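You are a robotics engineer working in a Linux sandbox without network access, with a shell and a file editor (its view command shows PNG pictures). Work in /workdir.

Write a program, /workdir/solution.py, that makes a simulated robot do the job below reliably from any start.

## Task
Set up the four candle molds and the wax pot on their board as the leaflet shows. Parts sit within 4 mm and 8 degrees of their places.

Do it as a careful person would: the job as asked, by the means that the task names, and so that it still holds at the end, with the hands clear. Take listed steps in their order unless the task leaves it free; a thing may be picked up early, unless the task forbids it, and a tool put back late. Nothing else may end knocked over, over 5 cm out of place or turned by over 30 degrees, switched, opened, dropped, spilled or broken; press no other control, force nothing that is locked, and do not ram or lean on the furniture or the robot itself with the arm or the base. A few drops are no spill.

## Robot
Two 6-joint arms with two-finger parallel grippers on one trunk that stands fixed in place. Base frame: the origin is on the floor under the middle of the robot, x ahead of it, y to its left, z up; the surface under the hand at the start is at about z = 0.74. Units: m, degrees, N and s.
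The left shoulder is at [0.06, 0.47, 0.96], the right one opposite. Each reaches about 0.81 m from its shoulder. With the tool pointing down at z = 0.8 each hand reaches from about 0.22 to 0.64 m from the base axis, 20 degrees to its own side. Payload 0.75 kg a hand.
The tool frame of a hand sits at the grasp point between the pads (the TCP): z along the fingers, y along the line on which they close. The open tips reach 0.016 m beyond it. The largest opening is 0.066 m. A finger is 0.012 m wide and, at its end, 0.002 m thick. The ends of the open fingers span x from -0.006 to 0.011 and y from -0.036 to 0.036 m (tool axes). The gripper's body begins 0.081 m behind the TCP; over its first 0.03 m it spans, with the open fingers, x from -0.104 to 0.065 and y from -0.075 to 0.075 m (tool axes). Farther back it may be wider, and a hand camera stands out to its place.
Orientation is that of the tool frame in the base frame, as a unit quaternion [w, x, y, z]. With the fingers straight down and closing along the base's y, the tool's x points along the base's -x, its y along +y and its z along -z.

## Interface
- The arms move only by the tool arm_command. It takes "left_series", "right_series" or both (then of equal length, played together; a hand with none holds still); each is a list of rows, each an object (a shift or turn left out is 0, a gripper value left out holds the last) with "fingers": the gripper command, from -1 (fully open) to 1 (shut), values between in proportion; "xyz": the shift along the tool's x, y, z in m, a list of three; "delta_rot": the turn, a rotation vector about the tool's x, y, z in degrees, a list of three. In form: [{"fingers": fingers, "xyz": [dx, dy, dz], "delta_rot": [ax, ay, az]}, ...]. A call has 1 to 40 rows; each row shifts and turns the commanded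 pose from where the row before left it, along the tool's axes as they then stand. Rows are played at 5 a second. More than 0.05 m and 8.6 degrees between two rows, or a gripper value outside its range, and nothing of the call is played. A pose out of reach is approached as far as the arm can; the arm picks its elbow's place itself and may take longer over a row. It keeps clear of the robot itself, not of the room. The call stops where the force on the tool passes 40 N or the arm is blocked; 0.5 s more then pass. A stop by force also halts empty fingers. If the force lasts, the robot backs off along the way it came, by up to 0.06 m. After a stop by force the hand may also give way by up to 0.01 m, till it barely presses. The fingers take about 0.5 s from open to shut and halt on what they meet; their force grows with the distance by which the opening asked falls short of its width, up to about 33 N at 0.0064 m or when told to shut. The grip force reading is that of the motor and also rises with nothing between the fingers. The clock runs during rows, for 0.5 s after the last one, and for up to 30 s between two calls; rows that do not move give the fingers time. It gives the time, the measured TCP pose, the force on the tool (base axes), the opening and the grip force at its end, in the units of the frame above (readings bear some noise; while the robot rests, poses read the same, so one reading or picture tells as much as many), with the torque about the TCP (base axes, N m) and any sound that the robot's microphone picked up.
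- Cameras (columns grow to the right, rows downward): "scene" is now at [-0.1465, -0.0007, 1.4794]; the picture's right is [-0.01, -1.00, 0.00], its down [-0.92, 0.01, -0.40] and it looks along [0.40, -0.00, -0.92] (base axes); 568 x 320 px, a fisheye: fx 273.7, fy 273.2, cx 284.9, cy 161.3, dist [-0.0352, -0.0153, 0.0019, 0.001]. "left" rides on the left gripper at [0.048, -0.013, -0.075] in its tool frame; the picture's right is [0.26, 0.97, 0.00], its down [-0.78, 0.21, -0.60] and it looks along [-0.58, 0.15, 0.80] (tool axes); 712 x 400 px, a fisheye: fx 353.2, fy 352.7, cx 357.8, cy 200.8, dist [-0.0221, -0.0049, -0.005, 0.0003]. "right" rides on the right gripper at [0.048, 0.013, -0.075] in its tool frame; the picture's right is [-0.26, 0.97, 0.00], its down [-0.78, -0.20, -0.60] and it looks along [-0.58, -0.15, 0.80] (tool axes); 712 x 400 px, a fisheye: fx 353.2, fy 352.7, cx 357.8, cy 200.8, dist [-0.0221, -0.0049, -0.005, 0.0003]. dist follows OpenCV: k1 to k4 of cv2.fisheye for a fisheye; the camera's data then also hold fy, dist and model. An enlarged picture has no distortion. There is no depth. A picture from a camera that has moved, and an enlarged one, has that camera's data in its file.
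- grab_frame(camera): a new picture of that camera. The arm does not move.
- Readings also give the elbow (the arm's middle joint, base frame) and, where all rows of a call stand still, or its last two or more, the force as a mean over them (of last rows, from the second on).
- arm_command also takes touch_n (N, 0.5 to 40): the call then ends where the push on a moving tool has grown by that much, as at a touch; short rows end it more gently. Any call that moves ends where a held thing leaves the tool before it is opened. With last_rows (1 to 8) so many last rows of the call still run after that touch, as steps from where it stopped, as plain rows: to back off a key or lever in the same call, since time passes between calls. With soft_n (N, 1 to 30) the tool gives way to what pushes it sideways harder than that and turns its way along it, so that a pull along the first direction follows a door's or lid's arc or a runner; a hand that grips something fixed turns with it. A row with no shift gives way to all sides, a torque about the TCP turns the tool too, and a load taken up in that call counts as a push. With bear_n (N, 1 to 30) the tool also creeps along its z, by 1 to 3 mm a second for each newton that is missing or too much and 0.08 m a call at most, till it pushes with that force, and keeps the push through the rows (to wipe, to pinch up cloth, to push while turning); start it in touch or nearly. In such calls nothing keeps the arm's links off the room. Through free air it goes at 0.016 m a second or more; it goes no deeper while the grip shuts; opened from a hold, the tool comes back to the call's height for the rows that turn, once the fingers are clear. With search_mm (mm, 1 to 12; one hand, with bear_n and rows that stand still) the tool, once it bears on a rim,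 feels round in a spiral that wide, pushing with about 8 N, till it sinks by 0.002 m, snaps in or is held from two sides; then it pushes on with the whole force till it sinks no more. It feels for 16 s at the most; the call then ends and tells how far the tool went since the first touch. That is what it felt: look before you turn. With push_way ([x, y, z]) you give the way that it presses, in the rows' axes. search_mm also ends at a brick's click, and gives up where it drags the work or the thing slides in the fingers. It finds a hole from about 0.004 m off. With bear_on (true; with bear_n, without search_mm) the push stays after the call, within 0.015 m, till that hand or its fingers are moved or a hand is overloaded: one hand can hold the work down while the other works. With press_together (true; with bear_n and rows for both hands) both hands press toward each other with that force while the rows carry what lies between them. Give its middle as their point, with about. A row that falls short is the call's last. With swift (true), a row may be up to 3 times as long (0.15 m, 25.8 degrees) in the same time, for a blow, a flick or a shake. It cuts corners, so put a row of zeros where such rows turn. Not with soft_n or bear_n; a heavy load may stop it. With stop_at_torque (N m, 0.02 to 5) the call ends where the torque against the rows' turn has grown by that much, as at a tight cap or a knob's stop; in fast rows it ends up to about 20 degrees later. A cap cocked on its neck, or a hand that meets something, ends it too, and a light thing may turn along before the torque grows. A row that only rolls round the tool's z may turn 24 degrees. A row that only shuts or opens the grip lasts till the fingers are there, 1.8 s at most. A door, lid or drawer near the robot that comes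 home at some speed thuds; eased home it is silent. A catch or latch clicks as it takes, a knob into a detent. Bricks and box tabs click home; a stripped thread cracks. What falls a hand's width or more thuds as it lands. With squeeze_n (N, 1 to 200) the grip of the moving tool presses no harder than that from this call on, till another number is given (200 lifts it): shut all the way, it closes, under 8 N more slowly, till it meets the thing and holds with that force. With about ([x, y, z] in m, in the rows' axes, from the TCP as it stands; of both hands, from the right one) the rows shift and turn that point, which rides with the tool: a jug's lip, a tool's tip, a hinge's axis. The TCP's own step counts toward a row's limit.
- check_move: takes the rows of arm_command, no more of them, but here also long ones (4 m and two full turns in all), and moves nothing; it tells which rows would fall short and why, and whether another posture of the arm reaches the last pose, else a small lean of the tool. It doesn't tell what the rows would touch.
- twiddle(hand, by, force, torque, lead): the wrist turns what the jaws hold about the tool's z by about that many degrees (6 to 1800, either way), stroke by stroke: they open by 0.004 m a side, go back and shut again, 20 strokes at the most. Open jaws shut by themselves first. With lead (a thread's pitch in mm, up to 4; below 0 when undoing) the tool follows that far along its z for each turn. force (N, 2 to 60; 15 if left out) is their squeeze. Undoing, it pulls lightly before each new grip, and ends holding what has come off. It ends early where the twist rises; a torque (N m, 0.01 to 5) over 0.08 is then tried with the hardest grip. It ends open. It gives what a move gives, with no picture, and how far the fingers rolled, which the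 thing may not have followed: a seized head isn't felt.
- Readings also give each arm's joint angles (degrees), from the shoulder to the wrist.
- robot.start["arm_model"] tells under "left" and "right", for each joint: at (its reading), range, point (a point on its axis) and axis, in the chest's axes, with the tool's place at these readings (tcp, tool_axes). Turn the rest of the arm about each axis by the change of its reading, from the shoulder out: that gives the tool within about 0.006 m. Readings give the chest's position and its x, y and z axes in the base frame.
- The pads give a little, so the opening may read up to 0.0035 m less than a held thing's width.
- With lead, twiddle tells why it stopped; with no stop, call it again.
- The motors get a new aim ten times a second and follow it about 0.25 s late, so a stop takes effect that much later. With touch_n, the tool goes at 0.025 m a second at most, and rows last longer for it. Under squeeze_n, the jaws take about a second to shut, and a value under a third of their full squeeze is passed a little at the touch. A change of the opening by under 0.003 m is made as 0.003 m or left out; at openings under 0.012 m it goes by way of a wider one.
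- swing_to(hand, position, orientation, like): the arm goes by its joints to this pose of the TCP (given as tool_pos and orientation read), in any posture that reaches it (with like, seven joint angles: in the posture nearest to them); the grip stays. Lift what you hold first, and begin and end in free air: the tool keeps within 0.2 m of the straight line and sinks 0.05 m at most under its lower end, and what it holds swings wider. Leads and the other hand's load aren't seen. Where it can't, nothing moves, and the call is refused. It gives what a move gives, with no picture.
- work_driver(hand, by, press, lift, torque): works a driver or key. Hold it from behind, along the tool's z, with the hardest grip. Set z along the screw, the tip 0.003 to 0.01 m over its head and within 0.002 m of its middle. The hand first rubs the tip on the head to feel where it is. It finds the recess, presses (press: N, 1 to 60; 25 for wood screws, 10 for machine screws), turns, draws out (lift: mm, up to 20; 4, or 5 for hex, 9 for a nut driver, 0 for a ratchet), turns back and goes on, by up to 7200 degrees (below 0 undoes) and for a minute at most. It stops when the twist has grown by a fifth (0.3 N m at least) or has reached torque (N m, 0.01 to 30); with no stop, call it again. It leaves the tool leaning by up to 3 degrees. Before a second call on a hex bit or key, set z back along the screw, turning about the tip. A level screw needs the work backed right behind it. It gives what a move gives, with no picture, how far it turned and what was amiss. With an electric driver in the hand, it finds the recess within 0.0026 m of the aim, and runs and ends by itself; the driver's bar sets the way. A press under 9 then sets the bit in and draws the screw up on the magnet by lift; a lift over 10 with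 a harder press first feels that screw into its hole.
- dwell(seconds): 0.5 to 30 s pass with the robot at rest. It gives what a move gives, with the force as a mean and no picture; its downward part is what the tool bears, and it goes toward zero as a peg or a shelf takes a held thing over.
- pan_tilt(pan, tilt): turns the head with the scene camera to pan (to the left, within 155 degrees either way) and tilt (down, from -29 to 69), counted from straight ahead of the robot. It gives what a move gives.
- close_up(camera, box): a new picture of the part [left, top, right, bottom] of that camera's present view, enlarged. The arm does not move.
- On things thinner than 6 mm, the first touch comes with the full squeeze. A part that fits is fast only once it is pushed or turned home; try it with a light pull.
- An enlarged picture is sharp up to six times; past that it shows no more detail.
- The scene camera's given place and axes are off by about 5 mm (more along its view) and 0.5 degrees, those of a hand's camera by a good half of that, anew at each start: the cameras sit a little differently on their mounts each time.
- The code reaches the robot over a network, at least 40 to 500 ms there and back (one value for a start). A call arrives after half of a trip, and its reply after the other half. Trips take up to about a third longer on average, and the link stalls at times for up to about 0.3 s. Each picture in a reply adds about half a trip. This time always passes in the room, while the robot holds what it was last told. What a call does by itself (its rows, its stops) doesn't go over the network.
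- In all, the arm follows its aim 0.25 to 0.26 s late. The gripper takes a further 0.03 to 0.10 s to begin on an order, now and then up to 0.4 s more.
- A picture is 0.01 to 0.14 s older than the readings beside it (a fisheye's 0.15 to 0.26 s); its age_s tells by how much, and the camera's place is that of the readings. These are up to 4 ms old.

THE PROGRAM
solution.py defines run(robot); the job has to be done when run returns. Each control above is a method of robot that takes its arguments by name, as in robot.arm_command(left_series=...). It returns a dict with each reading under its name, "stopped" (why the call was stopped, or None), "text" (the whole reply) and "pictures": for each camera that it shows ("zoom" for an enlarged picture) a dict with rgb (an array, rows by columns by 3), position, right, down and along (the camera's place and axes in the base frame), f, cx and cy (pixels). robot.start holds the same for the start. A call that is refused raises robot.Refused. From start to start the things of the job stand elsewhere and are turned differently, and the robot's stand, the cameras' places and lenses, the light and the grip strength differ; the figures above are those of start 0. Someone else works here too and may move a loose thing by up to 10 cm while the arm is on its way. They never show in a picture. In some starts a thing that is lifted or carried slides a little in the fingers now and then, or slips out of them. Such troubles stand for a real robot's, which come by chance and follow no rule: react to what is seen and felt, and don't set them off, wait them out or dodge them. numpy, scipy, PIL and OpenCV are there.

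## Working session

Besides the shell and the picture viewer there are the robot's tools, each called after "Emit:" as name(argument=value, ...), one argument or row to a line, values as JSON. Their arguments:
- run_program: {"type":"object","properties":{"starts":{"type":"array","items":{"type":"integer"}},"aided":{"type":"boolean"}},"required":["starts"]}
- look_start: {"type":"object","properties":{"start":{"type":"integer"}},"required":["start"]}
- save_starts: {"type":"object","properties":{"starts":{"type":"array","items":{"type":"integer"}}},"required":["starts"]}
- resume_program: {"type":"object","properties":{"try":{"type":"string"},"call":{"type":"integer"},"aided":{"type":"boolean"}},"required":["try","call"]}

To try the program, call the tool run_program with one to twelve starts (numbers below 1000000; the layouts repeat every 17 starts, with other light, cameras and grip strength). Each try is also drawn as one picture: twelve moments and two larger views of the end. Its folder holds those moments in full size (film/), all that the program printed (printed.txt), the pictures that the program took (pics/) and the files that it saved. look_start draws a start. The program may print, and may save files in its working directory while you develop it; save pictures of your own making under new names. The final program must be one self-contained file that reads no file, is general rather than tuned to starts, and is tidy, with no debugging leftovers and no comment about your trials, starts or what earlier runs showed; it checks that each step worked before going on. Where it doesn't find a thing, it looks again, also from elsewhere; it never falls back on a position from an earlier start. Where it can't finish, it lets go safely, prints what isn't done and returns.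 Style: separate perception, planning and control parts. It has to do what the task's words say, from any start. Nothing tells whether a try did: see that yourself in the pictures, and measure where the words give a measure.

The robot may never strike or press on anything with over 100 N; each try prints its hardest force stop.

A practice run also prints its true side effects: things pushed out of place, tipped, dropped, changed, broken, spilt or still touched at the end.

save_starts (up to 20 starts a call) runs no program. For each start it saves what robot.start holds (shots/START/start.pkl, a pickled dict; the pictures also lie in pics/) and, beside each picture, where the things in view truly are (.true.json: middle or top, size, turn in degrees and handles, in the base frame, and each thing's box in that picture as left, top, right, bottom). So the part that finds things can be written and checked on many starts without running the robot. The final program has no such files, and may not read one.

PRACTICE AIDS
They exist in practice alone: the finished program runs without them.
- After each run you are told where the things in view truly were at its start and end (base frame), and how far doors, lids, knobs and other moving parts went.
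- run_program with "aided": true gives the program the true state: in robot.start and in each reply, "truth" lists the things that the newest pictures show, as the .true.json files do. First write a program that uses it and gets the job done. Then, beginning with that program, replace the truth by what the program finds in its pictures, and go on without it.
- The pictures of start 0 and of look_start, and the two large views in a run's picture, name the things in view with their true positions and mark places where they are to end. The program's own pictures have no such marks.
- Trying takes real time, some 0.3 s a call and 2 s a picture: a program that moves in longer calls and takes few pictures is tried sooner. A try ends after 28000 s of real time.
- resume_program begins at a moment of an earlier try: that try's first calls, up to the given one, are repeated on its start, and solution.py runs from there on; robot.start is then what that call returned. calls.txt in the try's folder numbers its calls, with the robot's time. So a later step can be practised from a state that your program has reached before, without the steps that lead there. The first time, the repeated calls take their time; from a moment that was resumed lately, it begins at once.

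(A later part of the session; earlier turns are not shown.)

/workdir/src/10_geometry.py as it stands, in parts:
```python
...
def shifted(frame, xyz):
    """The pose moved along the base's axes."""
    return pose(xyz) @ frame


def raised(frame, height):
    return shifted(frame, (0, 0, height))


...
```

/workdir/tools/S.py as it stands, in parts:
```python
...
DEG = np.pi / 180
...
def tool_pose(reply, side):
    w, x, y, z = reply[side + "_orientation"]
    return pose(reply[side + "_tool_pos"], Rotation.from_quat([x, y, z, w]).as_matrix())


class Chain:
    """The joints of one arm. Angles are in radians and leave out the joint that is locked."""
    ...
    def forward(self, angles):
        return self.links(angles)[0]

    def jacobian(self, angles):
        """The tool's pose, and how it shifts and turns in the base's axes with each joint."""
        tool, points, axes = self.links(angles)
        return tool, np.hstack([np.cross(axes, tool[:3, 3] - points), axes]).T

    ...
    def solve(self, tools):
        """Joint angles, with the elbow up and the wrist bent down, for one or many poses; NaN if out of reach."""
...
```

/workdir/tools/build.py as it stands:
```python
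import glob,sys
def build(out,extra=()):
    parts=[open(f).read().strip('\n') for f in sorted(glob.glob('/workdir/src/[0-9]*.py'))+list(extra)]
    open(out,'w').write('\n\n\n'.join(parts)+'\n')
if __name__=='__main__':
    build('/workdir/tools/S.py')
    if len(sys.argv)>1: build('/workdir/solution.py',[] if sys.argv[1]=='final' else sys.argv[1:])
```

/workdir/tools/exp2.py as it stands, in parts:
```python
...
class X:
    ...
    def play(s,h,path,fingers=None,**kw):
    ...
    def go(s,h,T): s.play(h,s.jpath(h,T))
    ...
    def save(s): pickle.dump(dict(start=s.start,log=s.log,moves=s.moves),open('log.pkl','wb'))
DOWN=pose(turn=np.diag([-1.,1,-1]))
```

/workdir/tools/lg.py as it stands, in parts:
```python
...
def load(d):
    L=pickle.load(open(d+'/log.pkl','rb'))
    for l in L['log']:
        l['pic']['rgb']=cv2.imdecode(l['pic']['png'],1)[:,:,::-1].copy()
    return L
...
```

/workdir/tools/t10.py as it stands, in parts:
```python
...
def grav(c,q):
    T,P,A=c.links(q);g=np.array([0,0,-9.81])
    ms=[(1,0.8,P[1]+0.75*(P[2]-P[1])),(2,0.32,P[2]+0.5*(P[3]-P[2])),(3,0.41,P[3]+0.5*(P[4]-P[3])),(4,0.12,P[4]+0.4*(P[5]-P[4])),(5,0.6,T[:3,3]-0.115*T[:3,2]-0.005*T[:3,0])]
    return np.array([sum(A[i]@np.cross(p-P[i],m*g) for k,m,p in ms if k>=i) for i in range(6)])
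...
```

View /workdir/view/a.png

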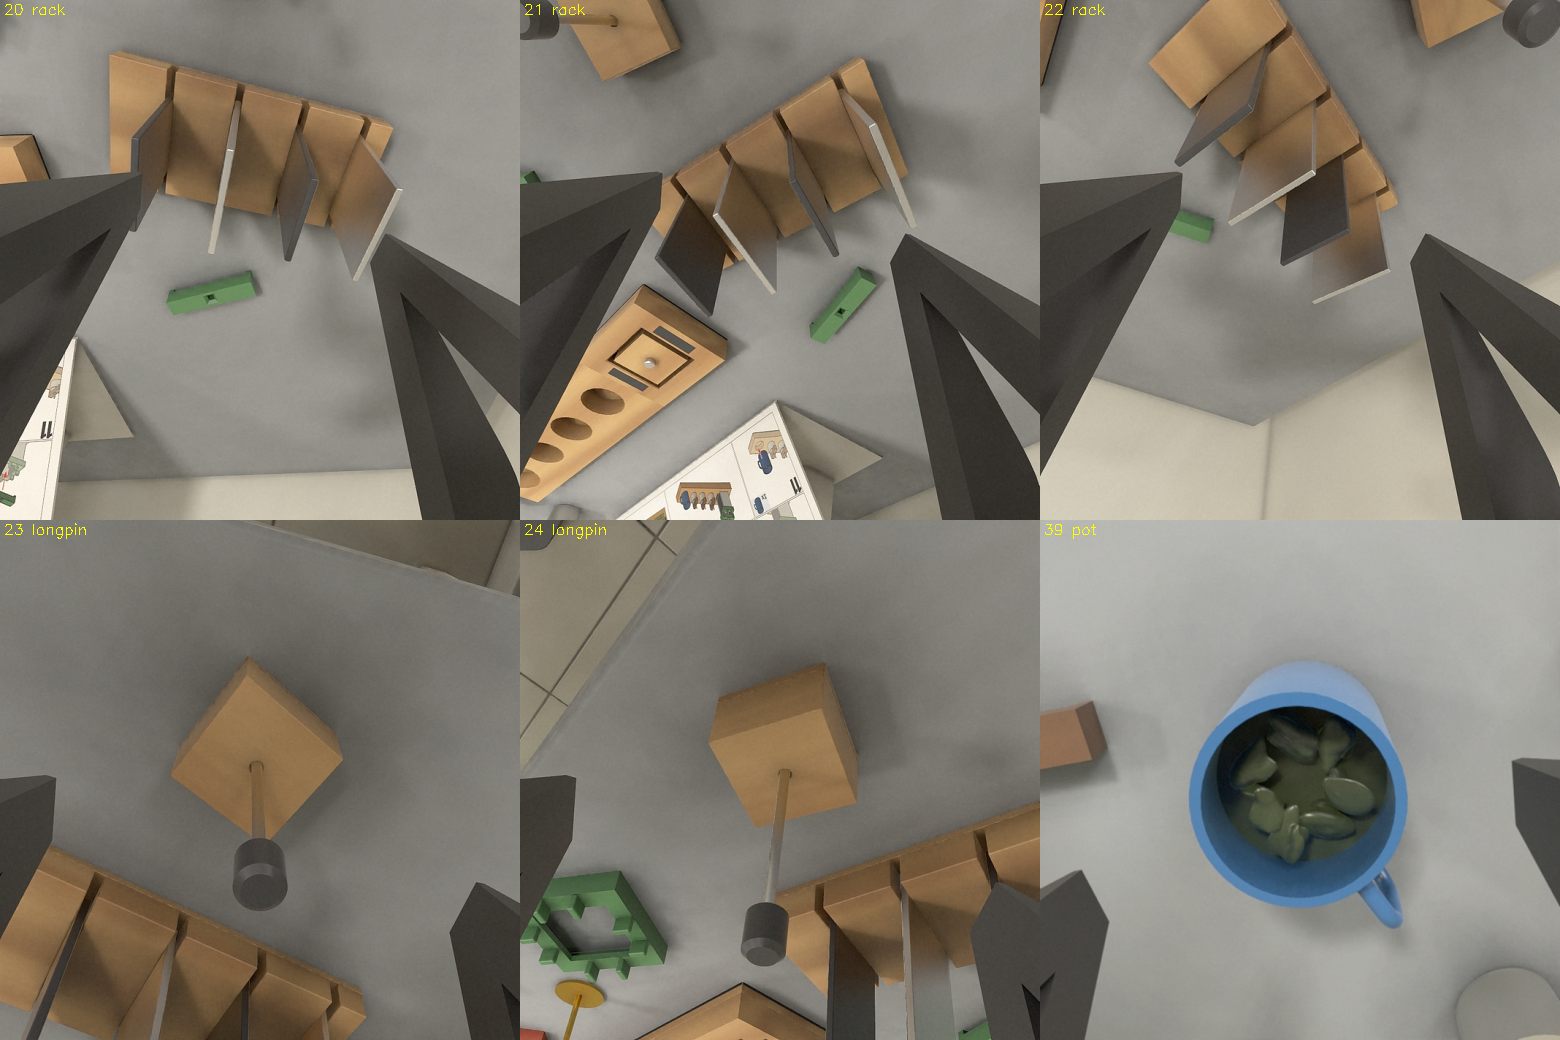

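View /workdir/view/b.png

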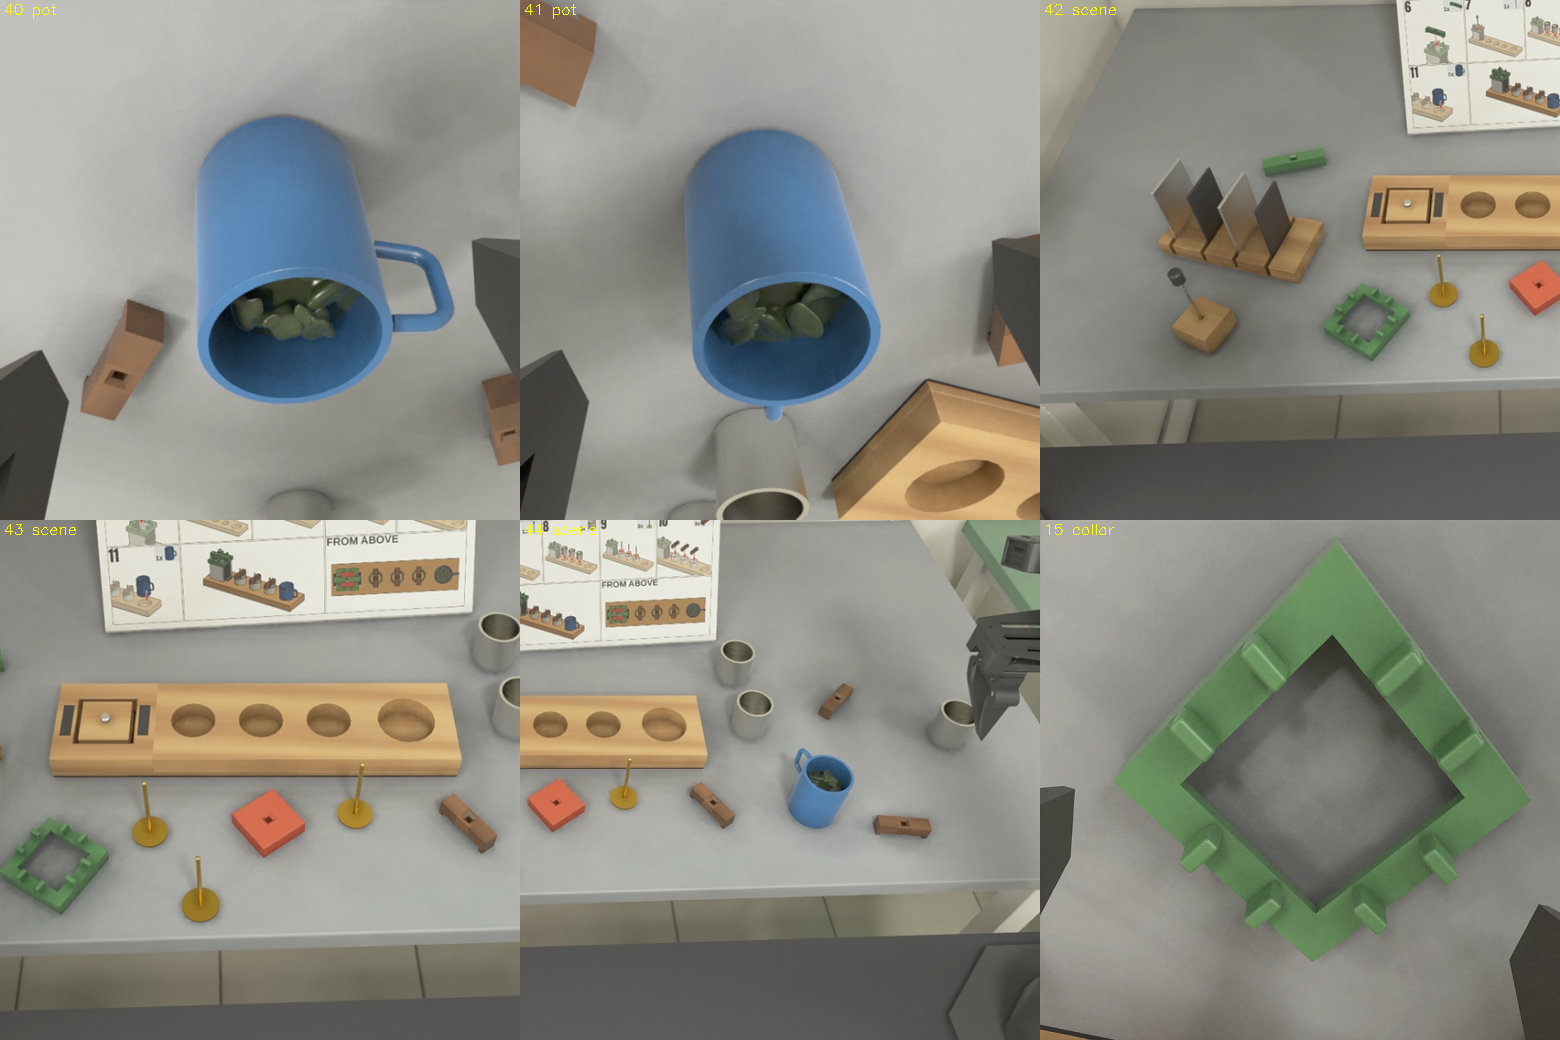

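```bash
cd /workdir/tools; cat > t11.py <<'EOF'
from t10 import *
run=sys.argv[1];h=sys.argv[2]
D=pickle.load(open(f'cal_{run}.pkl','rb'));c=Chain(D['start'],h)
print({k:v for k,v in D['moves'][3]['r'].items()})
prev=None
for m in D['moves'][:int(sys.argv[3])]:
    if m['h']!=h: continue
    r=m['r'];qc=c.solve(m['path'][-1]);q=c.solve(tool_pose(r,h));qr=np.array(r[h+'_joint angles'])[c.moving]*DEG
    if prev is not None:
        T,J=c.jacobian(q);tau=J.T@np.r_[r[h+'_wrist_force'],r[h+'_moment']]
        print('%2d'%len(m['path']),'dc',np.array2string((qc-prev[0])/DEG,precision=1,formatter={'float':'{:6.1f}'.format}),'dq',np.array2string((q-prev[1])/DEG,formatter={'float':'{:6.2f}'.format}),'e',np.array2string((qc-q)/DEG,formatter={'float':'{:5.2f}'.format}),'tau',np.array2string(tau,formatter={'float':'{:5.2f}'.format}),'g',np.array2string(grav(c,q)[1:],formatter={'float':'{:5.2f}'.format}))
    prev=(qc,q)
EOF
python3 t11.py 008_start10 left 75
```

```text
{'stopped': None, 'text': "t: 9.4\nleft_tool_pos: [0.3437, 0.1997, 0.9956]\nleft_orientation: [0.018, -0.538, 0.785, -0.308]\nleft_wrist_force: [2.9, -3.4, 1.4]\nleft_mean force: [3.8, -2.33, 0.58]\nleft_moment: [0.06, 0.12, -0.06]\nleft_width: 0.0659\nleft_gripper_force: 0.0\nleft_joint angles: [40.0, -11.8, 0.0, 123.1, 12.9, 34.1, 100.3]\nleft_elbow: [0.0569, 0.472, 1.2659]\nright_tool_pos: [0.3502, -0.4486, 0.9953]\nright_orientation: [-0.006, 0.0, 1.0, 0.005]\nright_wrist_force: [3.4, -0.6, 0.8]\nright_mean force: [3.78, 1.03, 0.52]\nright_moment: [-0.04, 0.06, -0.02]\nright_width: 0.0659\nright_gripper_force: 0.1\nright_joint angles: [3.7, -10.9, 0.0, 114.5, 0.7, 77.1, 3.5]\nright_elbow: [0.0619, -0.4699, 1.266]\nleft joints allow a turn about the tool's z of: [270.0, -70.0]\nchest position: [0.0, 0.0, 0.9599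]\nchest axes: [[1.0, 0.0, 0.0], [0.0, 1.0, 0.0], [0.0, 0.0, 1.0]]\nhead pan, tilt: [-12.7, 68.8]", 't': 9.4, 'left_tool_pos': [0.3437, 0.1997, 0.9956], 'left_orientation': [0.018, -0.538, 0.785, -0.308], 'left_wrist_force': [2.9, -3.4, 1.4], 'left_mean force': [3.8, -2.33, 0.58], 'left_moment': [0.06, 0.12, -0.06], 'left_width': 0.0659, 'left_gripper_force': 0.0, 'left_joint angles': [40.0, -11.8, 0.0, 123.1, 12.9, 34.1, 100.3], 'left_elbow': [0.0569, 0.472, 1.2659], 'right_tool_pos': [0.3502, -0.4486, 0.9953], 'right_orientation': [-0.006, 0.0, 1.0, 0.005], 'right_wrist_force': [3.4, -0.6, 0.8], 'right_mean force': [3.78, 1.03, 0.52], 'right_moment': [-0.04, 0.06, -0.02], 'right_width': 0.0659, 'right_gripper_force': 0.1, 'right_joint angles': [3.7, -10.9, 0.0, 114.5, 0.7, 77.1, 3.5], 'right_elbow': [0.0619, -0.4699, 1.266], "left joints allow a turn about the tool's z of": [270.0, -70.0], 'chest position': [0.0, 0.0, 0.9599], 'chest axes': [[1.0, 0.0, 0.0], [0.0, 1.0, 0.0], [0.0, 0.0, 1.0]], 'head pan, tilt': [-12.7, 68.8]}
11 dc [  36.5   -0.9    9.0   12.0  -43.5   97.5] dq [ 35.81  -1.44   9.75  12.40 -43.97  95.97] e [ 0.50 -0.65  0.29 -0.84 -0.40  1.30] tau [-0.41  0.02 -1.98 -0.02 -1.04 -0.02] g [ 3.45  3.51 -0.04  0.30  0.01]
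 1 dc [   0.0    0.0    0.0    0.0    0.0    0.0] dq [  0.05   0.01  -0.04  -0.02   0.04   0.34] e [ 0.45 -0.66  0.33 -0.81 -0.44  0.96] tau [ 0.24 -0.26 -1.61  0.16 -0.70 -0.01] g [ 3.45  3.51 -0.04  0.30  0.01]
10 dc [  11.6   49.2  -62.9  -19.1   49.5  -36.1] dq [ 12.04  48.33 -62.23 -19.84  48.98 -35.03] e [-0.02  0.22 -0.33 -0.03  0.04 -0.13] tau [-0.19  0.96  2.33  0.10  1.54  0.02] g [ 7.97  3.42  0.09  0.01 -0.00]
 1 dc [   0.0    0.0    0.0    0.0    0.0    0.0] dq [ -0.03   0.11  -0.23   0.00   0.12  -0.04] e [ 0.01  0.11 -0.10 -0.03 -0.07 -0.09] tau [-0.44  0.94  2.35  0.03  1.57  0.02] g [ 7.98  3.42  0.09  0.01 -0.00]
 2 dc [  -0.1    1.0   -0.5    0.2    0.6    0.1] dq [  0.03   0.76  -0.16  -0.03   0.33   0.05] e [-0.11  0.31 -0.42  0.20  0.22 -0.02] tau [ 0.32  0.91  1.89  0.19  1.18 -0.01] g [ 8.02  3.41  0.09 -0.00 -0.00]
 2 dc [  -0.4   -1.6    0.1   -0.1   -1.3   -0.2] dq [ -0.42   0.12  -0.34  -0.02  -0.91  -0.26] e [-0.12 -1.41  0.06  0.13 -0.21  0.03] tau [-0.06  0.05 -1.24 -0.02 -1.06 -0.00] g [ 8.04  3.42  0.09  0.01 -0.00]
 2 dc [   0.4    1.0    0.5    0.1    0.2    0.1] dq [  0.01  -0.10   0.10   0.20   0.12  -0.02] e [ 0.27 -0.29  0.43  0.03 -0.08  0.10] tau [ 0.43 -0.24  0.24  0.15  0.32 -0.02] g [ 8.03  3.42  0.09  0.01 -0.00]
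 2 dc [   0.7    0.7   -1.0    0.8    1.4    0.6] dq [  0.82   0.25  -0.47   0.55   1.42   0.43] e [ 0.11  0.12 -0.12  0.29 -0.10  0.31] tau [-0.36  0.88  2.15 -0.01  1.40  0.01] g [ 8.04  3.41  0.09 -0.00 -0.00]
13 dc [  -4.1   -3.6   17.4  -10.2  -12.0  -93.8] dq [ -3.99  -1.87  16.31  -9.55 -11.53 -93.53] e [ 0.02 -1.66  0.98 -0.39 -0.62  0.02] tau [-0.22 -0.22 -2.32 -0.32 -1.63  0.04] g [ 7.68  3.18  0.12 -0.02 -0.01]
 1 dc [   0.0    0.0    0.0    0.0    0.0    0.0] dq [ -0.03  -0.04   0.05  -0.00  -0.02  -0.03] e [ 0.05 -1.62  0.93 -0.39 -0.60  0.05] tau [ 0.63  0.18 -1.96 -0.00 -1.51 -0.00] g [ 7.68  3.18  0.12 -0.02 -0.01]
10 dc [ -10.1    9.8  -23.5   16.8   24.0   51.4] dq [-10.10   8.72 -23.69  16.32  24.26  51.12] e [ 0.04 -0.57  1.09  0.14 -0.86  0.30] tau [ 0.37  0.57  2.10  0.07  1.68 -0.04] g [ 8.39  3.31  0.01 -0.10 -0.00]
 1 dc [   0.0    0.0    0.0    0.0    0.0    0.0] dq [ -0.03  -0.02  -0.07   0.09   0.03  -0.02] e [ 0.06 -0.55  1.17  0.04 -0.90  0.32] tau [-0.14  0.96  2.24 -0.13  1.56  0.03] g [ 8.39  3.31  0.01 -0.10 -0.00]
 2 dc [  -0.5   -0.3   -0.8    1.2   -0.4    0.3] dq [ -0.33   0.10  -0.29   1.38  -0.22   0.49] e [-0.07 -0.97  0.65 -0.13 -1.07  0.11] tau [ 0.09  0.90  1.41 -0.05  0.96  0.04] g [ 8.40  3.32 -0.01 -0.10 -0.00]
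 2 dc [   0.3    1.4    1.7   -0.8   -1.2   -0.2] dq [ -0.02   0.47   0.94  -0.62  -1.32  -0.05] e [ 0.23 -0.03  1.45 -0.29 -0.95 -0.04] tau [-0.39 -0.62 -0.64 -0.09 -0.17  0.00] g [ 8.42  3.30 -0.00 -0.10 -0.00]
 2 dc [   0.7   -0.4   -1.4    0.8    0.6   -0.5] dq [  0.64   0.02  -0.16   0.71   0.13  -0.30] e [ 0.25 -0.45  0.25 -0.16 -0.47 -0.23] tau [ 0.17  0.89  1.72  0.03  1.09  0.04] g [ 8.42  3.31 -0.01 -0.10 -0.00]
 2 dc [   0.2   -0.7    1.8   -1.1    0.5    0.2] dq [  0.09  -0.10   1.18  -1.15   0.14  -0.14] e [ 0.34 -1.02  0.91 -0.16 -0.13  0.11] tau [-0.15 -0.74 -1.79 -0.01 -1.39  0.03] g [ 8.39  3.29  0.00 -0.11 -0.00]
28 dc [  20.3  -26.7   32.1  -25.3  -38.8 -184.1] dq [ 20.51 -26.43  32.38 -25.31 -38.57 -183.61] e [ 0.16 -1.32  0.62 -0.18 -0.34 -0.40] tau [ 0.71  0.07 -1.94 -0.02 -1.35  0.06] g [ 6.53  3.48  0.18  0.12  0.01]
 1 dc [   0.0    0.0    0.0    0.0    0.0    0.0] dq [  0.03  -0.08   0.16  -0.08  -0.19  -0.14] e [ 0.13 -1.24  0.46 -0.10 -0.15 -0.27] tau [ 0.37  0.17 -1.13  0.01 -0.94  0.06] g [ 6.52  3.48  0.18  0.12  0.01]
49 dc [ -28.0   33.3  -58.4   45.9   39.5  324.8] dq [-27.80  33.08 -60.08  45.52  40.59 324.83] e [-0.07 -1.02  2.10  0.32 -1.24 -0.30] tau [ 0.58  1.41  2.05 -0.14  1.97 -0.05] g [ 8.84  3.37 -0.18  0.02 -0.01]
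 1 dc [   0.0    0.0    0.0    0.0    0.0    0.0] dq [  0.00   0.02  -0.05   0.00   0.03   0.01] e [-0.07 -1.04  2.15  0.32 -1.27 -0.32] tau [ 0.31  0.39  1.21 -0.03  1.51  0.01] g [ 8.84  3.37 -0.18  0.02 -0.01]
 2 dc [  -1.6    0.4   -0.6    0.1    0.1    0.2] dq [ -1.67  -0.24   0.58   0.44  -0.57   0.12] e [ 0.02 -0.41  0.95 -0.05 -0.61 -0.21] tau [ 0.92  1.21  2.08  0.06  2.13 -0.00] g [ 8.83  3.38 -0.19  0.02 -0.01]
 2 dc [   2.1   -0.8    1.4    0.4    0.6    0.7] dq [  2.07  -0.03   1.00   0.39   0.36   0.56] e [ 0.01 -1.19  1.38 -0.01 -0.33 -0.11] tau [-0.56 -0.75 -1.52  0.00 -1.73  0.01] g [ 8.83  3.38 -0.19  0.01 -0.01]
 2 dc [   0.1    1.1   -1.0   -1.5   -0.7   -1.4] dq [ -0.02  -0.02   0.10  -1.31  -0.72  -1.17] e [ 0.10 -0.04  0.32 -0.21 -0.29 -0.29] tau [-0.16 -0.12 -0.01  0.07  0.13  0.03] g [ 8.84  3.38 -0.18  0.02 -0.01]
 2 dc [  -1.5   -0.4   -0.5    0.3   -0.6    0.7] dq [ -1.56   0.26  -1.65   0.10   0.02   0.64] e [ 0.11 -0.71  1.51 -0.03 -0.94 -0.20] tau [ 0.76  1.26  2.09 -0.02  2.12 -0.02] g [ 8.85  3.38 -0.18  0.03 -0.01]
15 dc [  19.8  -30.2   64.5  -38.4  -32.1  -68.6] dq [ 19.69 -29.52  65.15 -37.95 -32.60 -69.07] e [ 0.25 -1.34  0.82 -0.46 -0.40  0.30] tau [ 0.11  0.20 -1.94 -0.12 -1.36  0.04] g [ 6.55  3.19  0.16  0.01  0.00]
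 1 dc [   0.0    0.0    0.0    0.0    0.0    0.0] dq [  0.04   0.00   0.07  -0.16   0.03   0.12] e [ 0.20 -1.34  0.75 -0.30 -0.43  0.18] tau [ 0.03  0.09 -2.05 -0.21 -1.36  0.01] g [ 6.55  3.18  0.16  0.01  0.00]
10 dc [  -6.9    0.4   -3.5   24.3  -15.0   48.8] dq [ -6.72   0.02  -2.79  23.83 -14.31  48.60] e [ 0.01 -1.00  0.07  0.13 -1.08  0.39] tau [-0.08  0.80  1.03 -0.13  0.55 -0.03] g [ 6.74  3.38 -0.03  0.16  0.00]
 1 dc [   0.0    0.0    0.0    0.0    0.0    0.0] dq [ -0.03   0.02  -0.21   0.13  -0.03  -0.09] e [ 0.03 -1.01  0.28 -0.00 -1.04  0.47] tau [ 0.19  1.18  1.25 -0.06  0.52 -0.04] g [ 6.75  3.38 -0.03  0.16  0.00]
 2 dc [   0.3    0.3    0.2   -0.3   -1.3   -0.0] dq [ -0.06  -0.04   0.03   0.07  -1.64   0.11] e [ 0.35 -0.68  0.42 -0.36 -0.67  0.36] tau [-0.08 -0.53 -1.32  0.07 -0.61  0.03] g [ 6.76  3.40 -0.03  0.18  0.00]
 2 dc [  -0.8    0.5   -0.4    0.3    0.7   -0.3] dq [ -0.45  -0.02   0.01  -0.16   0.17  -0.03] e [-0.02 -0.17 -0.01  0.11 -0.11  0.10] tau [ 0.77  0.48  1.27  0.20  0.62  0.01] g [ 6.76  3.40 -0.03  0.17  0.00]
 2 dc [   0.6   -1.8    0.4   -0.1   -0.2   -1.3] dq [  0.26  -0.37  -0.02   0.14   0.09  -1.13] e [ 0.28 -1.60  0.42 -0.17 -0.44 -0.09] tau [-0.20  1.05 -0.10 -0.05 -0.48  0.01] g [ 6.74  3.41 -0.03  0.18  0.00]
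 2 dc [   0.4    0.8   -0.6   -0.1    2.1    1.6] dq [  0.32  -0.07   0.07   0.03   1.32   1.01] e [ 0.32 -0.69 -0.23 -0.29  0.35  0.54] tau [ 0.00  0.60  0.39  0.03 -0.05  0.05] g [ 6.72  3.39 -0.03  0.16  0.00]
10 dc [  29.2    0.3    1.6  -42.6   25.7   -9.9] dq [ 29.39  -0.42   0.99 -42.71  25.85  -9.27] e [ 0.12  0.03  0.34 -0.13  0.23 -0.08] tau [ 0.43 -0.26 -1.05 -0.09 -0.76 -0.01] g [ 6.46  3.18  0.31 -0.10  0.01]
 1 dc [   0.0    0.0    0.0    0.0    0.0    0.0] dq [ -0.02   0.02  -0.00  -0.10   0.09  -0.12] e [ 0.15  0.01  0.35 -0.03  0.14  0.04] tau [ 0.40  0.12 -0.62  0.04 -0.64  0.02] g [ 6.47  3.18  0.31 -0.10  0.01]
17 dc [  -5.8   15.5  -29.1    7.8   15.9 -142.0] dq [ -5.59  15.30 -28.61   7.48  16.30 -141.81] e [-0.11  0.19 -0.09  0.26 -0.27 -0.11] tau [-0.88  0.68  1.96  0.15  1.36  0.03] g [ 7.90  3.36  0.26 -0.06 -0.01]
 1 dc [   0.0    0.0    0.0    0.0    0.0    0.0] dq [ -0.02   0.10  -0.22   0.05   0.19  -0.10] e [-0.09  0.09  0.12  0.21 -0.46 -0.01] tau [-1.19  0.48  1.99  0.03  1.50  0.03] g [ 7.91  3.36  0.26 -0.06 -0.01]
 2 dc [  -0.7    0.4   -0.1   -0.3    0.3   -0.3] dq [ -0.72   0.32   0.04  -0.11   0.04  -0.37] e [-0.11  0.18 -0.05  0.02 -0.19  0.07] tau [-0.63  0.49  1.80  0.30  1.35  0.03] g [ 7.93  3.35  0.26 -0.07 -0.01]
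 2 dc [   1.7   -0.2   -0.2   -1.1   -1.3    1.1] dq [  1.53   0.02  -0.26  -1.12  -0.93   0.53] e [ 0.06 -0.03  0.02  0.09 -0.54  0.63] tau [-0.98  1.13  2.33  0.29  1.63 -0.01] g [ 7.94  3.36  0.27 -0.06 -0.01]
 2 dc [  -1.0   -0.4    1.5    0.5    0.5   -1.1] dq [ -1.12   0.00   0.47   0.35   0.09  -0.80] e [ 0.17 -0.47  1.03  0.20 -0.13  0.33] tau [ 0.88 -0.39 -1.18 -0.02 -0.92  0.03] g [ 7.93  3.36  0.27 -0.06 -0.01]
 2 dc [   0.4   -0.3   -1.6   -0.2    0.9    0.9] dq [  0.31  -0.03  -0.45   0.04   0.90   0.64] e [ 0.30 -0.71 -0.11 -0.06 -0.10  0.59] tau [-0.43  1.42  1.46  0.30  0.45 -0.02] g [ 7.93  3.35  0.27 -0.06 -0.01]
 4 dc [ -17.0  -10.8   34.5    9.5  -44.3  -27.6] dq [-16.83 -10.37  33.74   9.30 -43.48 -27.05] e [ 0.15 -1.11  0.65  0.16 -0.96  0.05] tau [ 0.00  0.38 -1.63 -0.19 -1.11  0.02] g [ 6.84  3.09  0.11  0.10 -0.01]
 1 dc [   0.0    0.0    0.0    0.0    0.0    0.0] dq [  0.02  -0.12   0.27   0.21  -0.30  -0.04] e [ 0.14 -0.99  0.38 -0.04 -0.66  0.09] tau [ 0.40  0.37 -1.64 -0.15 -1.12 -0.06] g [ 6.83  3.08  0.10  0.10 -0.01]
18 dc [  -5.4   11.3  -26.8   17.2   27.3  120.4] dq [ -5.18  10.17 -26.33  17.23  26.71 120.15] e [-0.06  0.09 -0.13 -0.04 -0.04  0.30] tau [ 0.19  1.05  2.48  0.08  1.50 -0.00] g [ 7.88  3.33  0.05  0.00 -0.00]
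 1 dc [   0.0    0.0    0.0    0.0    0.0    0.0] dq [ -0.03   0.08  -0.15   0.11   0.11  -0.06] e [-0.03  0.01  0.01 -0.15 -0.15  0.36] tau [ 0.26  1.05  2.28  0.09  1.33  0.01] g [ 7.88  3.33  0.05  0.00 -0.00]
 2 dc [   0.5   -0.3    0.9    0.7   -0.1   -0.3] dq [  0.28  -0.07   0.22   0.64  -0.12   0.02] e [ 0.17 -0.26  0.71 -0.13 -0.13  0.08] tau [ 0.17 -1.11 -1.22 -0.00 -0.54 -0.01] g [ 7.88  3.33  0.05  0.00 -0.00]
 2 dc [  -1.2   -0.1   -2.0    0.1    1.2   -0.5] dq [ -1.01  -0.03  -1.34   0.12   1.39  -0.62] e [ 0.01 -0.36  0.07 -0.11 -0.30  0.15] tau [-0.45  0.72  1.51 -0.19  0.95 -0.02] g [ 7.90  3.35  0.05  0.00 -0.00]
 2 dc [  -0.1   -0.7    0.4   -3.0   -1.9    1.8] dq [ -0.19   0.07  -0.13  -2.81  -1.40   1.80] e [ 0.07 -1.18  0.56 -0.32 -0.82  0.13] tau [ 0.16  0.34  0.34  0.13  0.23  0.01] g [ 7.91  3.36  0.07  0.01  0.00]
 2 dc [   0.6    1.8    0.3    3.4    0.9   -1.2] dq [  0.60   0.51   0.15   2.95   0.26  -1.03] e [ 0.06  0.14  0.75  0.15 -0.14 -0.01] tau [ 0.15 -0.93 -0.44  0.05  0.02  0.03] g [ 7.93  3.34  0.05  0.01  0.00]
 8 dc [  36.5  -16.9   32.1  -41.6   -6.5   10.7] dq [ 36.37 -15.52  32.35 -41.19  -6.58  10.89] e [ 0.18 -1.28  0.45 -0.21 -0.06 -0.19] tau [ 0.59  0.30 -1.73 -0.35 -1.21  0.00] g [ 6.26  2.93  0.32 -0.14 -0.01]
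 1 dc [   0.0    0.0    0.0    0.0    0.0    0.0] dq [ -0.01  -0.15   0.36  -0.31  -0.19   0.04] e [ 0.19 -1.13  0.10  0.10  0.13 -0.23] tau [ 0.95  0.66 -1.49 -0.09 -1.24  0.02] g [ 6.24  2.93  0.32 -0.14 -0.01]
13 dc [ -41.1    9.2  -24.8   41.7    3.6   30.9] dq [-41.19   8.15 -24.72  41.80   3.94  30.28] e [ 0.30 -0.12 -0.01  0.03 -0.18  0.36] tau [ 0.43  0.58  2.12  0.19  1.30  0.01] g [ 7.35  3.34  0.04  0.01  0.00]
 1 dc [   0.0    0.0    0.0    0.0    0.0    0.0] dq [  0.01   0.07  -0.15   0.13  -0.02  -0.02] e [ 0.29 -0.18  0.14 -0.10 -0.17  0.39] tau [ 0.21  0.33  1.70  0.06  1.11 -0.03] g [ 7.36  3.34  0.04  0.01  0.00]
 2 dc [   0.1   -0.6    1.6   -0.5   -0.3   -0.7] dq [  0.02  -0.04   1.04  -0.09  -0.21  -0.75] e [ 0.38 -0.69  0.69 -0.54 -0.23  0.45] tau [-0.19 -0.51 -1.30 -0.06 -0.70  0.01] g [ 7.34  3.32  0.04  0.00  0.00]
 2 dc [  -0.4    0.6   -1.1    0.1    0.2   -0.2] dq [ -0.02  -0.01  -0.29  -0.07  -0.06  -0.00] e [ 0.05 -0.10 -0.13 -0.41  0.02  0.21] tau [ 0.24  0.55  1.87  0.18  1.17  0.02] g [ 7.34  3.33  0.04  0.01  0.00]
 2 dc [  -0.3    1.9    0.2   -0.1   -0.8    0.3] dq [ -0.36   1.77  -0.10  -0.27  -0.55   0.16] e [ 0.06  0.05  0.17 -0.25 -0.24  0.35] tau [-0.19 -0.29  0.75 -0.13  0.83 -0.04] g [ 7.45  3.29  0.04 -0.00  0.00]
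 2 dc [   0.6   -1.9   -1.3   -0.4    1.9    1.0] dq [  0.22  -0.13  -1.29  -0.18   1.99   0.78] e [ 0.41 -1.72  0.21 -0.42 -0.30  0.57] tau [ 0.34  1.08  0.18  0.22 -0.37  0.04] g [ 7.45  3.31  0.04 -0.01  0.00]
 9 dc [  15.9    5.3   -8.3   -8.4    0.4  -47.9] dq [ 16.16   3.61  -8.13  -8.52   0.48 -47.48] e [ 0.13 -0.05  0.07 -0.25 -0.41  0.13] tau [-0.19  1.02  2.24  0.16  1.47  0.01] g [ 7.86  3.43  0.12  0.05  0.00]
 1 dc [   0.0    0.0    0.0    0.0    0.0    0.0] dq [  0.01   0.00  -0.01  -0.11  -0.03   0.04] e [ 0.12 -0.05  0.08 -0.14 -0.38  0.09] tau [ 0.08  0.29  1.44  0.19  1.15  0.01] g [ 7.86  3.43  0.12  0.05  0.00]
 6 dc [ -12.9  -10.0    7.9   13.3    5.7  -58.5] dq [-12.71  -8.45   6.92  12.97   5.67 -58.21] e [-0.05 -1.57  1.02  0.20 -0.37 -0.21] tau [-0.34 -0.40 -2.17 -0.15 -1.65 -0.01] g [ 7.18  3.43 -0.01  0.03  0.00]
 1 dc [   0.0    0.0    0.0    0.0    0.0    0.0] dq [ -0.02  -0.17   0.35   0.13   0.01  -0.30] e [-0.03 -1.41  0.67  0.07 -0.38  0.09] tau [-0.33 -0.03 -1.77 -0.10 -1.38  0.04] g [ 7.16  3.42 -0.01  0.03  0.00]
 2 dc [  -1.0    0.4    0.5   -0.7    0.3   -0.2] dq [ -1.00   0.02   0.55  -0.41   0.10   0.00] e [-0.03 -0.99  0.65 -0.21 -0.14 -0.07] tau [ 0.64 -0.54 -2.11  0.37 -1.47  0.03] g [ 7.15  3.41 -0.01  0.03  0.00]
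 2 dc [   1.2   -1.3    0.1    1.5    0.1    0.6] dq [  1.09  -0.70   0.29   1.33   0.11   0.15] e [ 0.10 -1.62  0.41 -0.03 -0.19  0.38] tau [-0.36  0.61 -0.85 -0.20 -1.11 -0.04] g [ 7.10  3.42 -0.02  0.03  0.00]
 2 dc [  -2.9    1.1   -0.6   -0.9   -0.9   -0.4] dq [ -3.12   0.03  -0.40  -0.73  -0.31  -0.07] e [ 0.37 -0.59  0.22 -0.24 -0.77  0.10] tau [ 0.02  0.82  1.64  0.02  0.98  0.01] g [ 7.11  3.43 -0.01  0.04  0.00]
 2 dc [   2.9   -0.4   -0.3    1.0   -0.3    0.7] dq [  3.21  -0.10  -0.06   0.83  -0.73   0.60] e [ 0.09 -0.85 -0.03 -0.11 -0.37  0.18] tau [ 0.36  0.53  0.37  0.08  0.14 -0.04] g [ 7.11  3.44 -0.02  0.04  0.00]
 6 dc [ -24.9   13.0   -2.1   19.7    7.1  -59.3] dq [-25.19  11.95  -1.72  19.73   6.58 -59.15] e [ 0.38  0.23 -0.44 -0.16  0.15 -0.00] tau [ 0.54  0.77  2.18 -0.28  1.30  0.03] g [ 7.75  3.14 -0.22 -0.12  0.01]
 1 dc [   0.0    0.0    0.0    0.0    0.0    0.0] dq [  0.11   0.11  -0.11   0.10   0.13  -0.05] e [ 0.27  0.12 -0.33 -0.26  0.02  0.05] tau [ 0.53  0.68  1.89 -0.19  1.12  0.05] g [ 7.76  3.14 -0.22 -0.13  0.01]
15 dc [  34.6  -19.1   32.9  -38.0  -55.7  135.0] dq [ 34.55 -17.93  31.99 -37.36 -54.99 133.98] e [ 0.29 -1.07  0.62 -0.89 -0.72  1.05] tau [ 0.02  0.31 -1.85 -0.08 -1.00  0.02] g [ 6.26  3.11  0.08  0.22  0.01]
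 1 dc [   0.0    0.0    0.0    0.0    0.0    0.0] dq [  0.03  -0.11   0.24  -0.51  -0.37   0.60] e [ 0.27 -0.96  0.38 -0.39 -0.35  0.45] tau [ 0.40  0.11 -1.65  0.06 -0.88  0.06] g [ 6.25  3.11  0.08  0.22  0.01]
 2 dc [  -0.7    0.2    1.0    0.1   -0.1   -0.9] dq [ -0.45  -0.02   1.29  -0.22  -0.40  -0.19] e [ 0.00 -0.76  0.09 -0.07 -0.10 -0.22] tau [ 0.22  0.42 -1.38 -0.04 -0.77  0.01] g [ 6.20  3.06  0.08  0.22  0.01]
 2 dc [   0.6   -0.2    0.2    0.2   -0.9    2.4] dq [  0.40  -0.16   0.22  -0.11  -0.87   2.37] e [ 0.20 -0.78  0.03  0.28 -0.12 -0.18] tau [-0.48  0.14 -1.64 -0.24 -0.78 -0.06] g [ 6.19  3.06  0.08  0.22  0.01]
 2 dc [  -0.1   -0.6   -0.2   -0.5    0.8   -1.3] dq [  0.00  -0.36   0.00  -0.32   0.60  -1.11] e [ 0.05 -1.02 -0.13  0.13  0.08 -0.33] tau [-0.27  1.17 -0.28  0.03 -0.51  0.08] g [ 6.16  3.08  0.08  0.22  0.01]
 2 dc [   0.9    1.3   -2.0    1.4    0.9   -0.4] dq [  0.69  -0.02  -1.45   1.23   0.85  -0.54] e [ 0.23  0.32 -0.67  0.34  0.15 -0.21] tau [-0.21  0.48  1.69  0.01  0.74 -0.03] g [ 6.21  3.13  0.08  0.23  0.01]
 3 dc [ -10.1    7.5  -14.6    6.2   27.0   -7.2] dq [-10.00   7.37 -14.65   6.66  26.72  -7.35] e [ 0.16  0.46 -0.60 -0.13  0.43 -0.05] tau [-0.48 -0.08  1.59 -0.09  1.04  0.01] g [ 6.91  3.16  0.08  0.06  0.00]
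```

```bash
cd /workdir/tools; cat > exp4.py <<'EOF'
def run(robot):
    x=X(robot);rng=np.random.default_rng(0)
    h='left';c=x.ch[h]
    def tag(t): x.moves[-1]['tag']=t
    x.go('right',shifted(DOWN,(0.35,-0.45,1.0)))
    T=shifted(DOWN,(0.5,0.17,0.90));x.go(h,T);q0=c.solve(T)
    for j in range(6):
        seq=np.r_[np.arange(1,7),np.arange(5,-7,-1),np.arange(-5,1)]*0.3*DEG
        for s in seq:
            q=q0.copy();q[j]+=s
            x.play(h,[c.forward(q)]*2);tag(f'stair{j}')
    # dithers
    for k in range(12):
        q=q0+rng.normal(0,1.0,6)*DEG
        x.play(h,[c.forward(q)]*2);tag('away')
        amp=np.array([0.6,1.6,1.0,0.8,0.8,0.8])*DEG
        P=[]
        for i in range(8):
            P+= [c.forward(q0+amp*(1-i/8)*(-1)**i)]*2
        x.play(h,P+[T,T]);tag('dither')
    # touch
    h='right';c=x.ch[h]
    x.play(h,[x.aim[h]],fingers=1)
    T=shifted(DOWN,(0.30,-0.42,0.80))
    x.go(h,T);tag('over')
    for k in range(14):
        x.play(h,[raised(T,-0.004*(k+5))]*3);tag('press')
    x.play(h,[T]*3);tag('up')
    for k in range(2):
        x.play(h,[raised(T,-0.01*(k+1)) for k in range(8)],touch_n=3);tag('touch')
        print(x.r['text'][:600])
        x.play(h,[x.aim[h]]*3);tag('still')
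        x.play(h,[raised(x.aim[h],0.03)]*3);tag('up3')
        x.aim[h]=tool_pose(x.r,h)
        x.go(h,T);tag('back')
    x.save()
EOF
python3 build.py exp2.py exp4.py; cat ../shots/1/pics/000_scene.true.json | python3 -c "
import json,sys
for t in json.load(sys.stdin)['things']: print(t['name'],t['centre'])"
```

```text
mold board [0.503, -0.039, 0.757]
floor seal [0.393, -0.047, 0.748]
side panel [0.496, 0.382, 0.794]
side panel [0.485, 0.342, 0.794]
side panel [0.473, 0.302, 0.794]
side panel [0.461, 0.261, 0.794]
clamp collar [0.354, 0.15, 0.752]
long bridge [0.604, 0.271, 0.749]
long wick pin [0.349, 0.328, 0.801]
votive mold [0.607, -0.304, 0.765]
short wick pin [0.312, 0.017, 0.78]
wick bar [0.386, -0.234, 0.749]
votive mold [0.488, -0.562, 0.765]
short wick pin [0.405, -0.131, 0.78]
wick bar [0.349, -0.451, 0.749]
votive mold [0.512, -0.306, 0.765]
```

```bash
cd /workdir/tools; sed -i 's/(0.30,-0.42,0.80)/(0.54,-0.43,0.80)/' exp4.py; sed -i "s/    T=shifted(DOWN,(0.54,-0.43,0.80))/    T=shifted(DOWN,(0.54,-0.43,0.80));x.go(h,raised(T,0.1))/" exp4.py; python3 build.py exp2.py exp4.py
```

```text
(no output)
```

Emit:
run_program(
  starts=[1],
)

```text
start 1: the program crashed; ended at 292 s after 188 calls; force stops 1, the hardest at 40 N; side effects: mould bar2 is still touched; picture: runs/009_start1/film.png
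truly, at the start (base frame, m): mold board middle [0.503, -0.039, 0.757], turned -92.0 degrees; floor seal middle [0.393, -0.047, 0.748], turned -55.0 degrees; side panel middle [0.496, 0.382, 0.794], turned -16.0 degrees; side panel middle [0.485, 0.342, 0.794], turned -16.0 degrees; side panel middle [0.473, 0.302, 0.794], turned -16.0 degrees; side panel middle [0.461, 0.261, 0.794], turned -16.0 degrees; clamp collar middle [0.354, 0.15, 0.752], turned 56.0 degrees; long bridge middle [0.604, 0.271, 0.749], turned -76.0 degrees; long wick pin middle [0.349, 0.328, 0.801], turned -116.0 degrees; votive mold middle [0.607, -0.304, 0.765], turned 132.0 degrees; short wick pin middle [0.312, 0.017, 0.78], turned 155.0 degrees; wick bar middle [0.386, -0.234, 0.749], turned -146.0 degrees; votive mold middle [0.488, -0.562, 0.765], turned -113.0 degrees; short wick pin middle [0.405, -0.131, 0.78], turned -47.0 degrees; wick bar middle [0.349, -0.451, 0.749], turned 83.0 degrees; votive mold middle [0.512, -0.306, 0.765], turned -113.0 degrees
truly, at the end (base frame, m): mold board middle [0.503, -0.039, 0.757], turned -92.0 degrees; floor seal middle [0.393, -0.047, 0.748], turned -55.0 degrees; side panel middle [0.496, 0.382, 0.794], turned -16.0 degrees; side panel middle [0.485, 0.342, 0.794], turned -16.0 degrees; side panel middle [0.473, 0.302, 0.794], turned -16.0 degrees; side panel middle [0.461, 0.261, 0.794], turned -16.0 degrees; clamp collar middle [0.354, 0.15, 0.752], turned 56.0 degrees; long bridge middle [0.604, 0.271, 0.749], turned -76.0 degrees; long wick pin middle [0.349, 0.328, 0.801], turned -116.0 degrees; votive mold middle [0.607, -0.304, 0.765], turned 132.0 degrees; short wick pin middle [0.312, 0.017, 0.78], turned 155.0 degrees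; wick bar middle [0.386, -0.234, 0.749], turned -146.0 degrees; votive mold middle [0.488, -0.562, 0.765], turned -113.0 degrees; short wick pin middle [0.405, -0.131, 0.78], turned -47.0 degrees; wick bar middle [0.349, -0.451, 0.749], turned 83.0 degrees; votive mold middle [0.512, -0.306, 0.765], turned -113.0 degrees
stopped in row 3 (right hand): the force on the tool passed its limit at 40 N (the readings are from after the stop); the commanded pose is now the measured one t: 286.6
left_tool_pos: [0.4994, 0.1679, 0.8982]
left_orientation: [-0.004, 0.001, 1.0, 0.003]
left_wrist_force: [1.0, -0.9, 0.4]
left_mean force: [1.09, -0.54, -0.29]
left_moment: [0.09, 0.09, -0.01]
left_width: 0.0661
left_gripper_force: 0.1
left_joint angles: [34.5, 40.4, 0.0, 59.6, 0.1, 80.6, 34
Traceback (most recent call last):
  File "solution.py", line 619, in run
    x.play(h,[T]*3);tag('up')
    ~~~~~~^^^^^^^^^
  File "solution.py", line 574, in play
    s.r=s.robot.arm_command(**{h+'_series':rows[i:i+40]},**kw)
        ~~~~~~~~~~~~~~~~~~~^^^^^^^^^^^^^^^^^^^^^^^^^^^^^^^^^^^
Refused: row 1 steps farther than a row can; nothing moved
```

```bash
cd /workdir/tools; python3 - <<'EOF'
s=open('exp4.py').read()
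s=s.replace("def run(robot):\n    x=X(robot);","def run(robot):\n    x=X(robot)\n    try: body(x)\n    finally: x.save()\ndef body(x):\n    ")
s=s.replace("h='right';c=x.ch[h]\n","\n").replace("(0.54,-0.43,0.80)","(0.55,0.55,0.80)").replace("x.go(h,raised(T,0.1))","x.go(h,raised(x.aim[h],0.1));x.go(h,raised(T,0.2))")
s=s.replace("x.play(h,[raised(T,-0.004*(k+5))]*3);tag('press')","x.play(h,[raised(T,-0.003*(k+10))]*3);tag('press')\n        if x.r['stopped']: x.aim[h]=tool_pose(x.r,h);break")
s=s.replace("x.play(h,[T]*3);tag('up')","x.go(h,T);tag('up')")
s=s.replace("print(x.r['text'][:600])","x.aim[h]=tool_pose(x.r,h)")
open('exp4.py','w').write(s)
EOF
tail -22 exp4.py; python3 build.py exp2.py exp4.py
```

```text
        amp=np.array([0.6,1.6,1.0,0.8,0.8,0.8])*DEG
        P=[]
        for i in range(8):
            P+= [c.forward(q0+amp*(1-i/8)*(-1)**i)]*2
        x.play(h,P+[T,T]);tag('dither')
    # touch
    
    x.play(h,[x.aim[h]],fingers=1)
    T=shifted(DOWN,(0.55,0.55,0.80));x.go(h,raised(x.aim[h],0.1));x.go(h,raised(T,0.2))
    x.go(h,T);tag('over')
    for k in range(14):
        x.play(h,[raised(T,-0.003*(k+10))]*3);tag('press')
        if x.r['stopped']: x.aim[h]=tool_pose(x.r,h);break
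    x.go(h,T);tag('up')
    for k in range(2):
        x.play(h,[raised(T,-0.01*(k+1)) for k in range(8)],touch_n=3);tag('touch')
        x.aim[h]=tool_pose(x.r,h)
        x.play(h,[x.aim[h]]*3);tag('still')
        x.play(h,[raised(x.aim[h],0.03)]*3);tag('up3')
        x.aim[h]=tool_pose(x.r,h)
        x.go(h,T);tag('back')
    x.save()
```

Emit:
run_program(
  starts=[1],
)

```text
start 1: the program ran to its end; ended at 306 s after 195 calls; force stops 1, the hardest at 40 N; side effects: none; picture: runs/010_start1/film.png
truly, at the start (base frame, m): mold board middle [0.503, -0.039, 0.757], turned -92.0 degrees; floor seal middle [0.393, -0.047, 0.748], turned -55.0 degrees; side panel middle [0.496, 0.382, 0.794], turned -16.0 degrees; side panel middle [0.485, 0.342, 0.794], turned -16.0 degrees; side panel middle [0.473, 0.302, 0.794], turned -16.0 degrees; side panel middle [0.461, 0.261, 0.794], turned -16.0 degrees; clamp collar middle [0.354, 0.15, 0.752], turned 56.0 degrees; long bridge middle [0.604, 0.271, 0.749], turned -76.0 degrees; long wick pin middle [0.349, 0.328, 0.801], turned -116.0 degrees; votive mold middle [0.607, -0.304, 0.765], turned 132.0 degrees; short wick pin middle [0.312, 0.017, 0.78], turned 155.0 degrees; wick bar middle [0.386, -0.234, 0.749], turned -146.0 degrees; votive mold middle [0.488, -0.562, 0.765], turned -113.0 degrees; short wick pin middle [0.405, -0.131, 0.78], turned -47.0 degrees; wick bar middle [0.349, -0.451, 0.749], turned 83.0 degrees; votive mold middle [0.512, -0.306, 0.765], turned -113.0 degrees
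truly, at the end (base frame, m): mold board middle [0.503, -0.039, 0.757], turned -92.0 degrees; floor seal middle [0.393, -0.047, 0.748], turned -55.0 degrees; side panel middle [0.496, 0.382, 0.794], turned -16.0 degrees; side panel middle [0.485, 0.342, 0.794], turned -16.0 degrees; side panel middle [0.473, 0.302, 0.794], turned -16.0 degrees; side panel middle [0.461, 0.261, 0.794], turned -16.0 degrees; clamp collar middle [0.354, 0.15, 0.752], turned 56.0 degrees; long bridge middle [0.604, 0.271, 0.749], turned -76.0 degrees; long wick pin middle [0.349, 0.328, 0.801], turned -116.0 degrees; votive mold middle [0.607, -0.304, 0.765], turned 132.0 degrees; short wick pin middle [0.312, 0.017, 0.78], turned 155.0 degrees; wick bar middle [0.386, -0.234, 0.749], turned -146.0 degrees; votive mold middle [0.488, -0.562, 0.765], turned -113.0 degrees; short wick pin middle [0.405, -0.131, 0.78], turned -47.0 degrees; wick bar middle [0.349, -0.451, 0.749], turned 83.0 degrees; votive mold middle [0.512, -0.306, 0.765], turned -113.0 degrees
stopped in row 3 (left hand): the force on the tool passed its limit at 40 N (the readings are from after the stop); the commanded pose is now the measured one t: 290.9
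left_tool_pos: [0.5493, 0.5447, 0.7561]
left_orientation: [-0.001, 0.003, 1.0, -0.005]
left_wrist_force: [-5.3, -0.1, 10.2]
left_mean force: [-21.35, -2.94, 31.34]
left_moment: [-0.01, -0.02, -0.07]
left_width: 0.0003
left_gripper_force: 0.4
left_joint angles: [-8.9, 44.6, 0.0, 81.4, 0.7, 5
stopped in row 6 (left hand): the force on the tool changed by as much as was asked; the commanded pose now lies on the row's line, as far along as the tool got t: 295.7
left_tool_pos: [0.5521, 0.5509, 0.7561]
left_orientation: [0.004, -0.002, 1.0, -0.001]
left_wrist_force: [-1.0, -0.3, 0.8]
left_moment: [0.05, -0.12, -0.04]
left_width: 0.0
left_gripper_force: 0.0
left_joint angles: [-9.4, 44.8, 0.0, 80.9, 0.2, 53.9, -9.3]
left_elbow: [0.3101, 0.511, 1.1311
stopped in row 3 (left hand): the force on the tool changed by as much as was asked; the commanded pose now lies on the row's line, as far along as the tool got t: 301.7
left_tool_pos: [0.5541, 0.5516, 0.7952]
left_orientation: [0.01, -0.001, 1.0, 0.003]
left_wrist_force: [-0.2, 0.1, -0.4]
left_moment: [0.02, -0.15, 0.05]
left_width: 0.0
left_gripper_force: 0.1
left_joint angles: [-9.4, 40.4, 0.0, 80.7, -0.1, 57.7, -9.3]
left_elbow: [0.2972, 0.509, 1.1501]
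```

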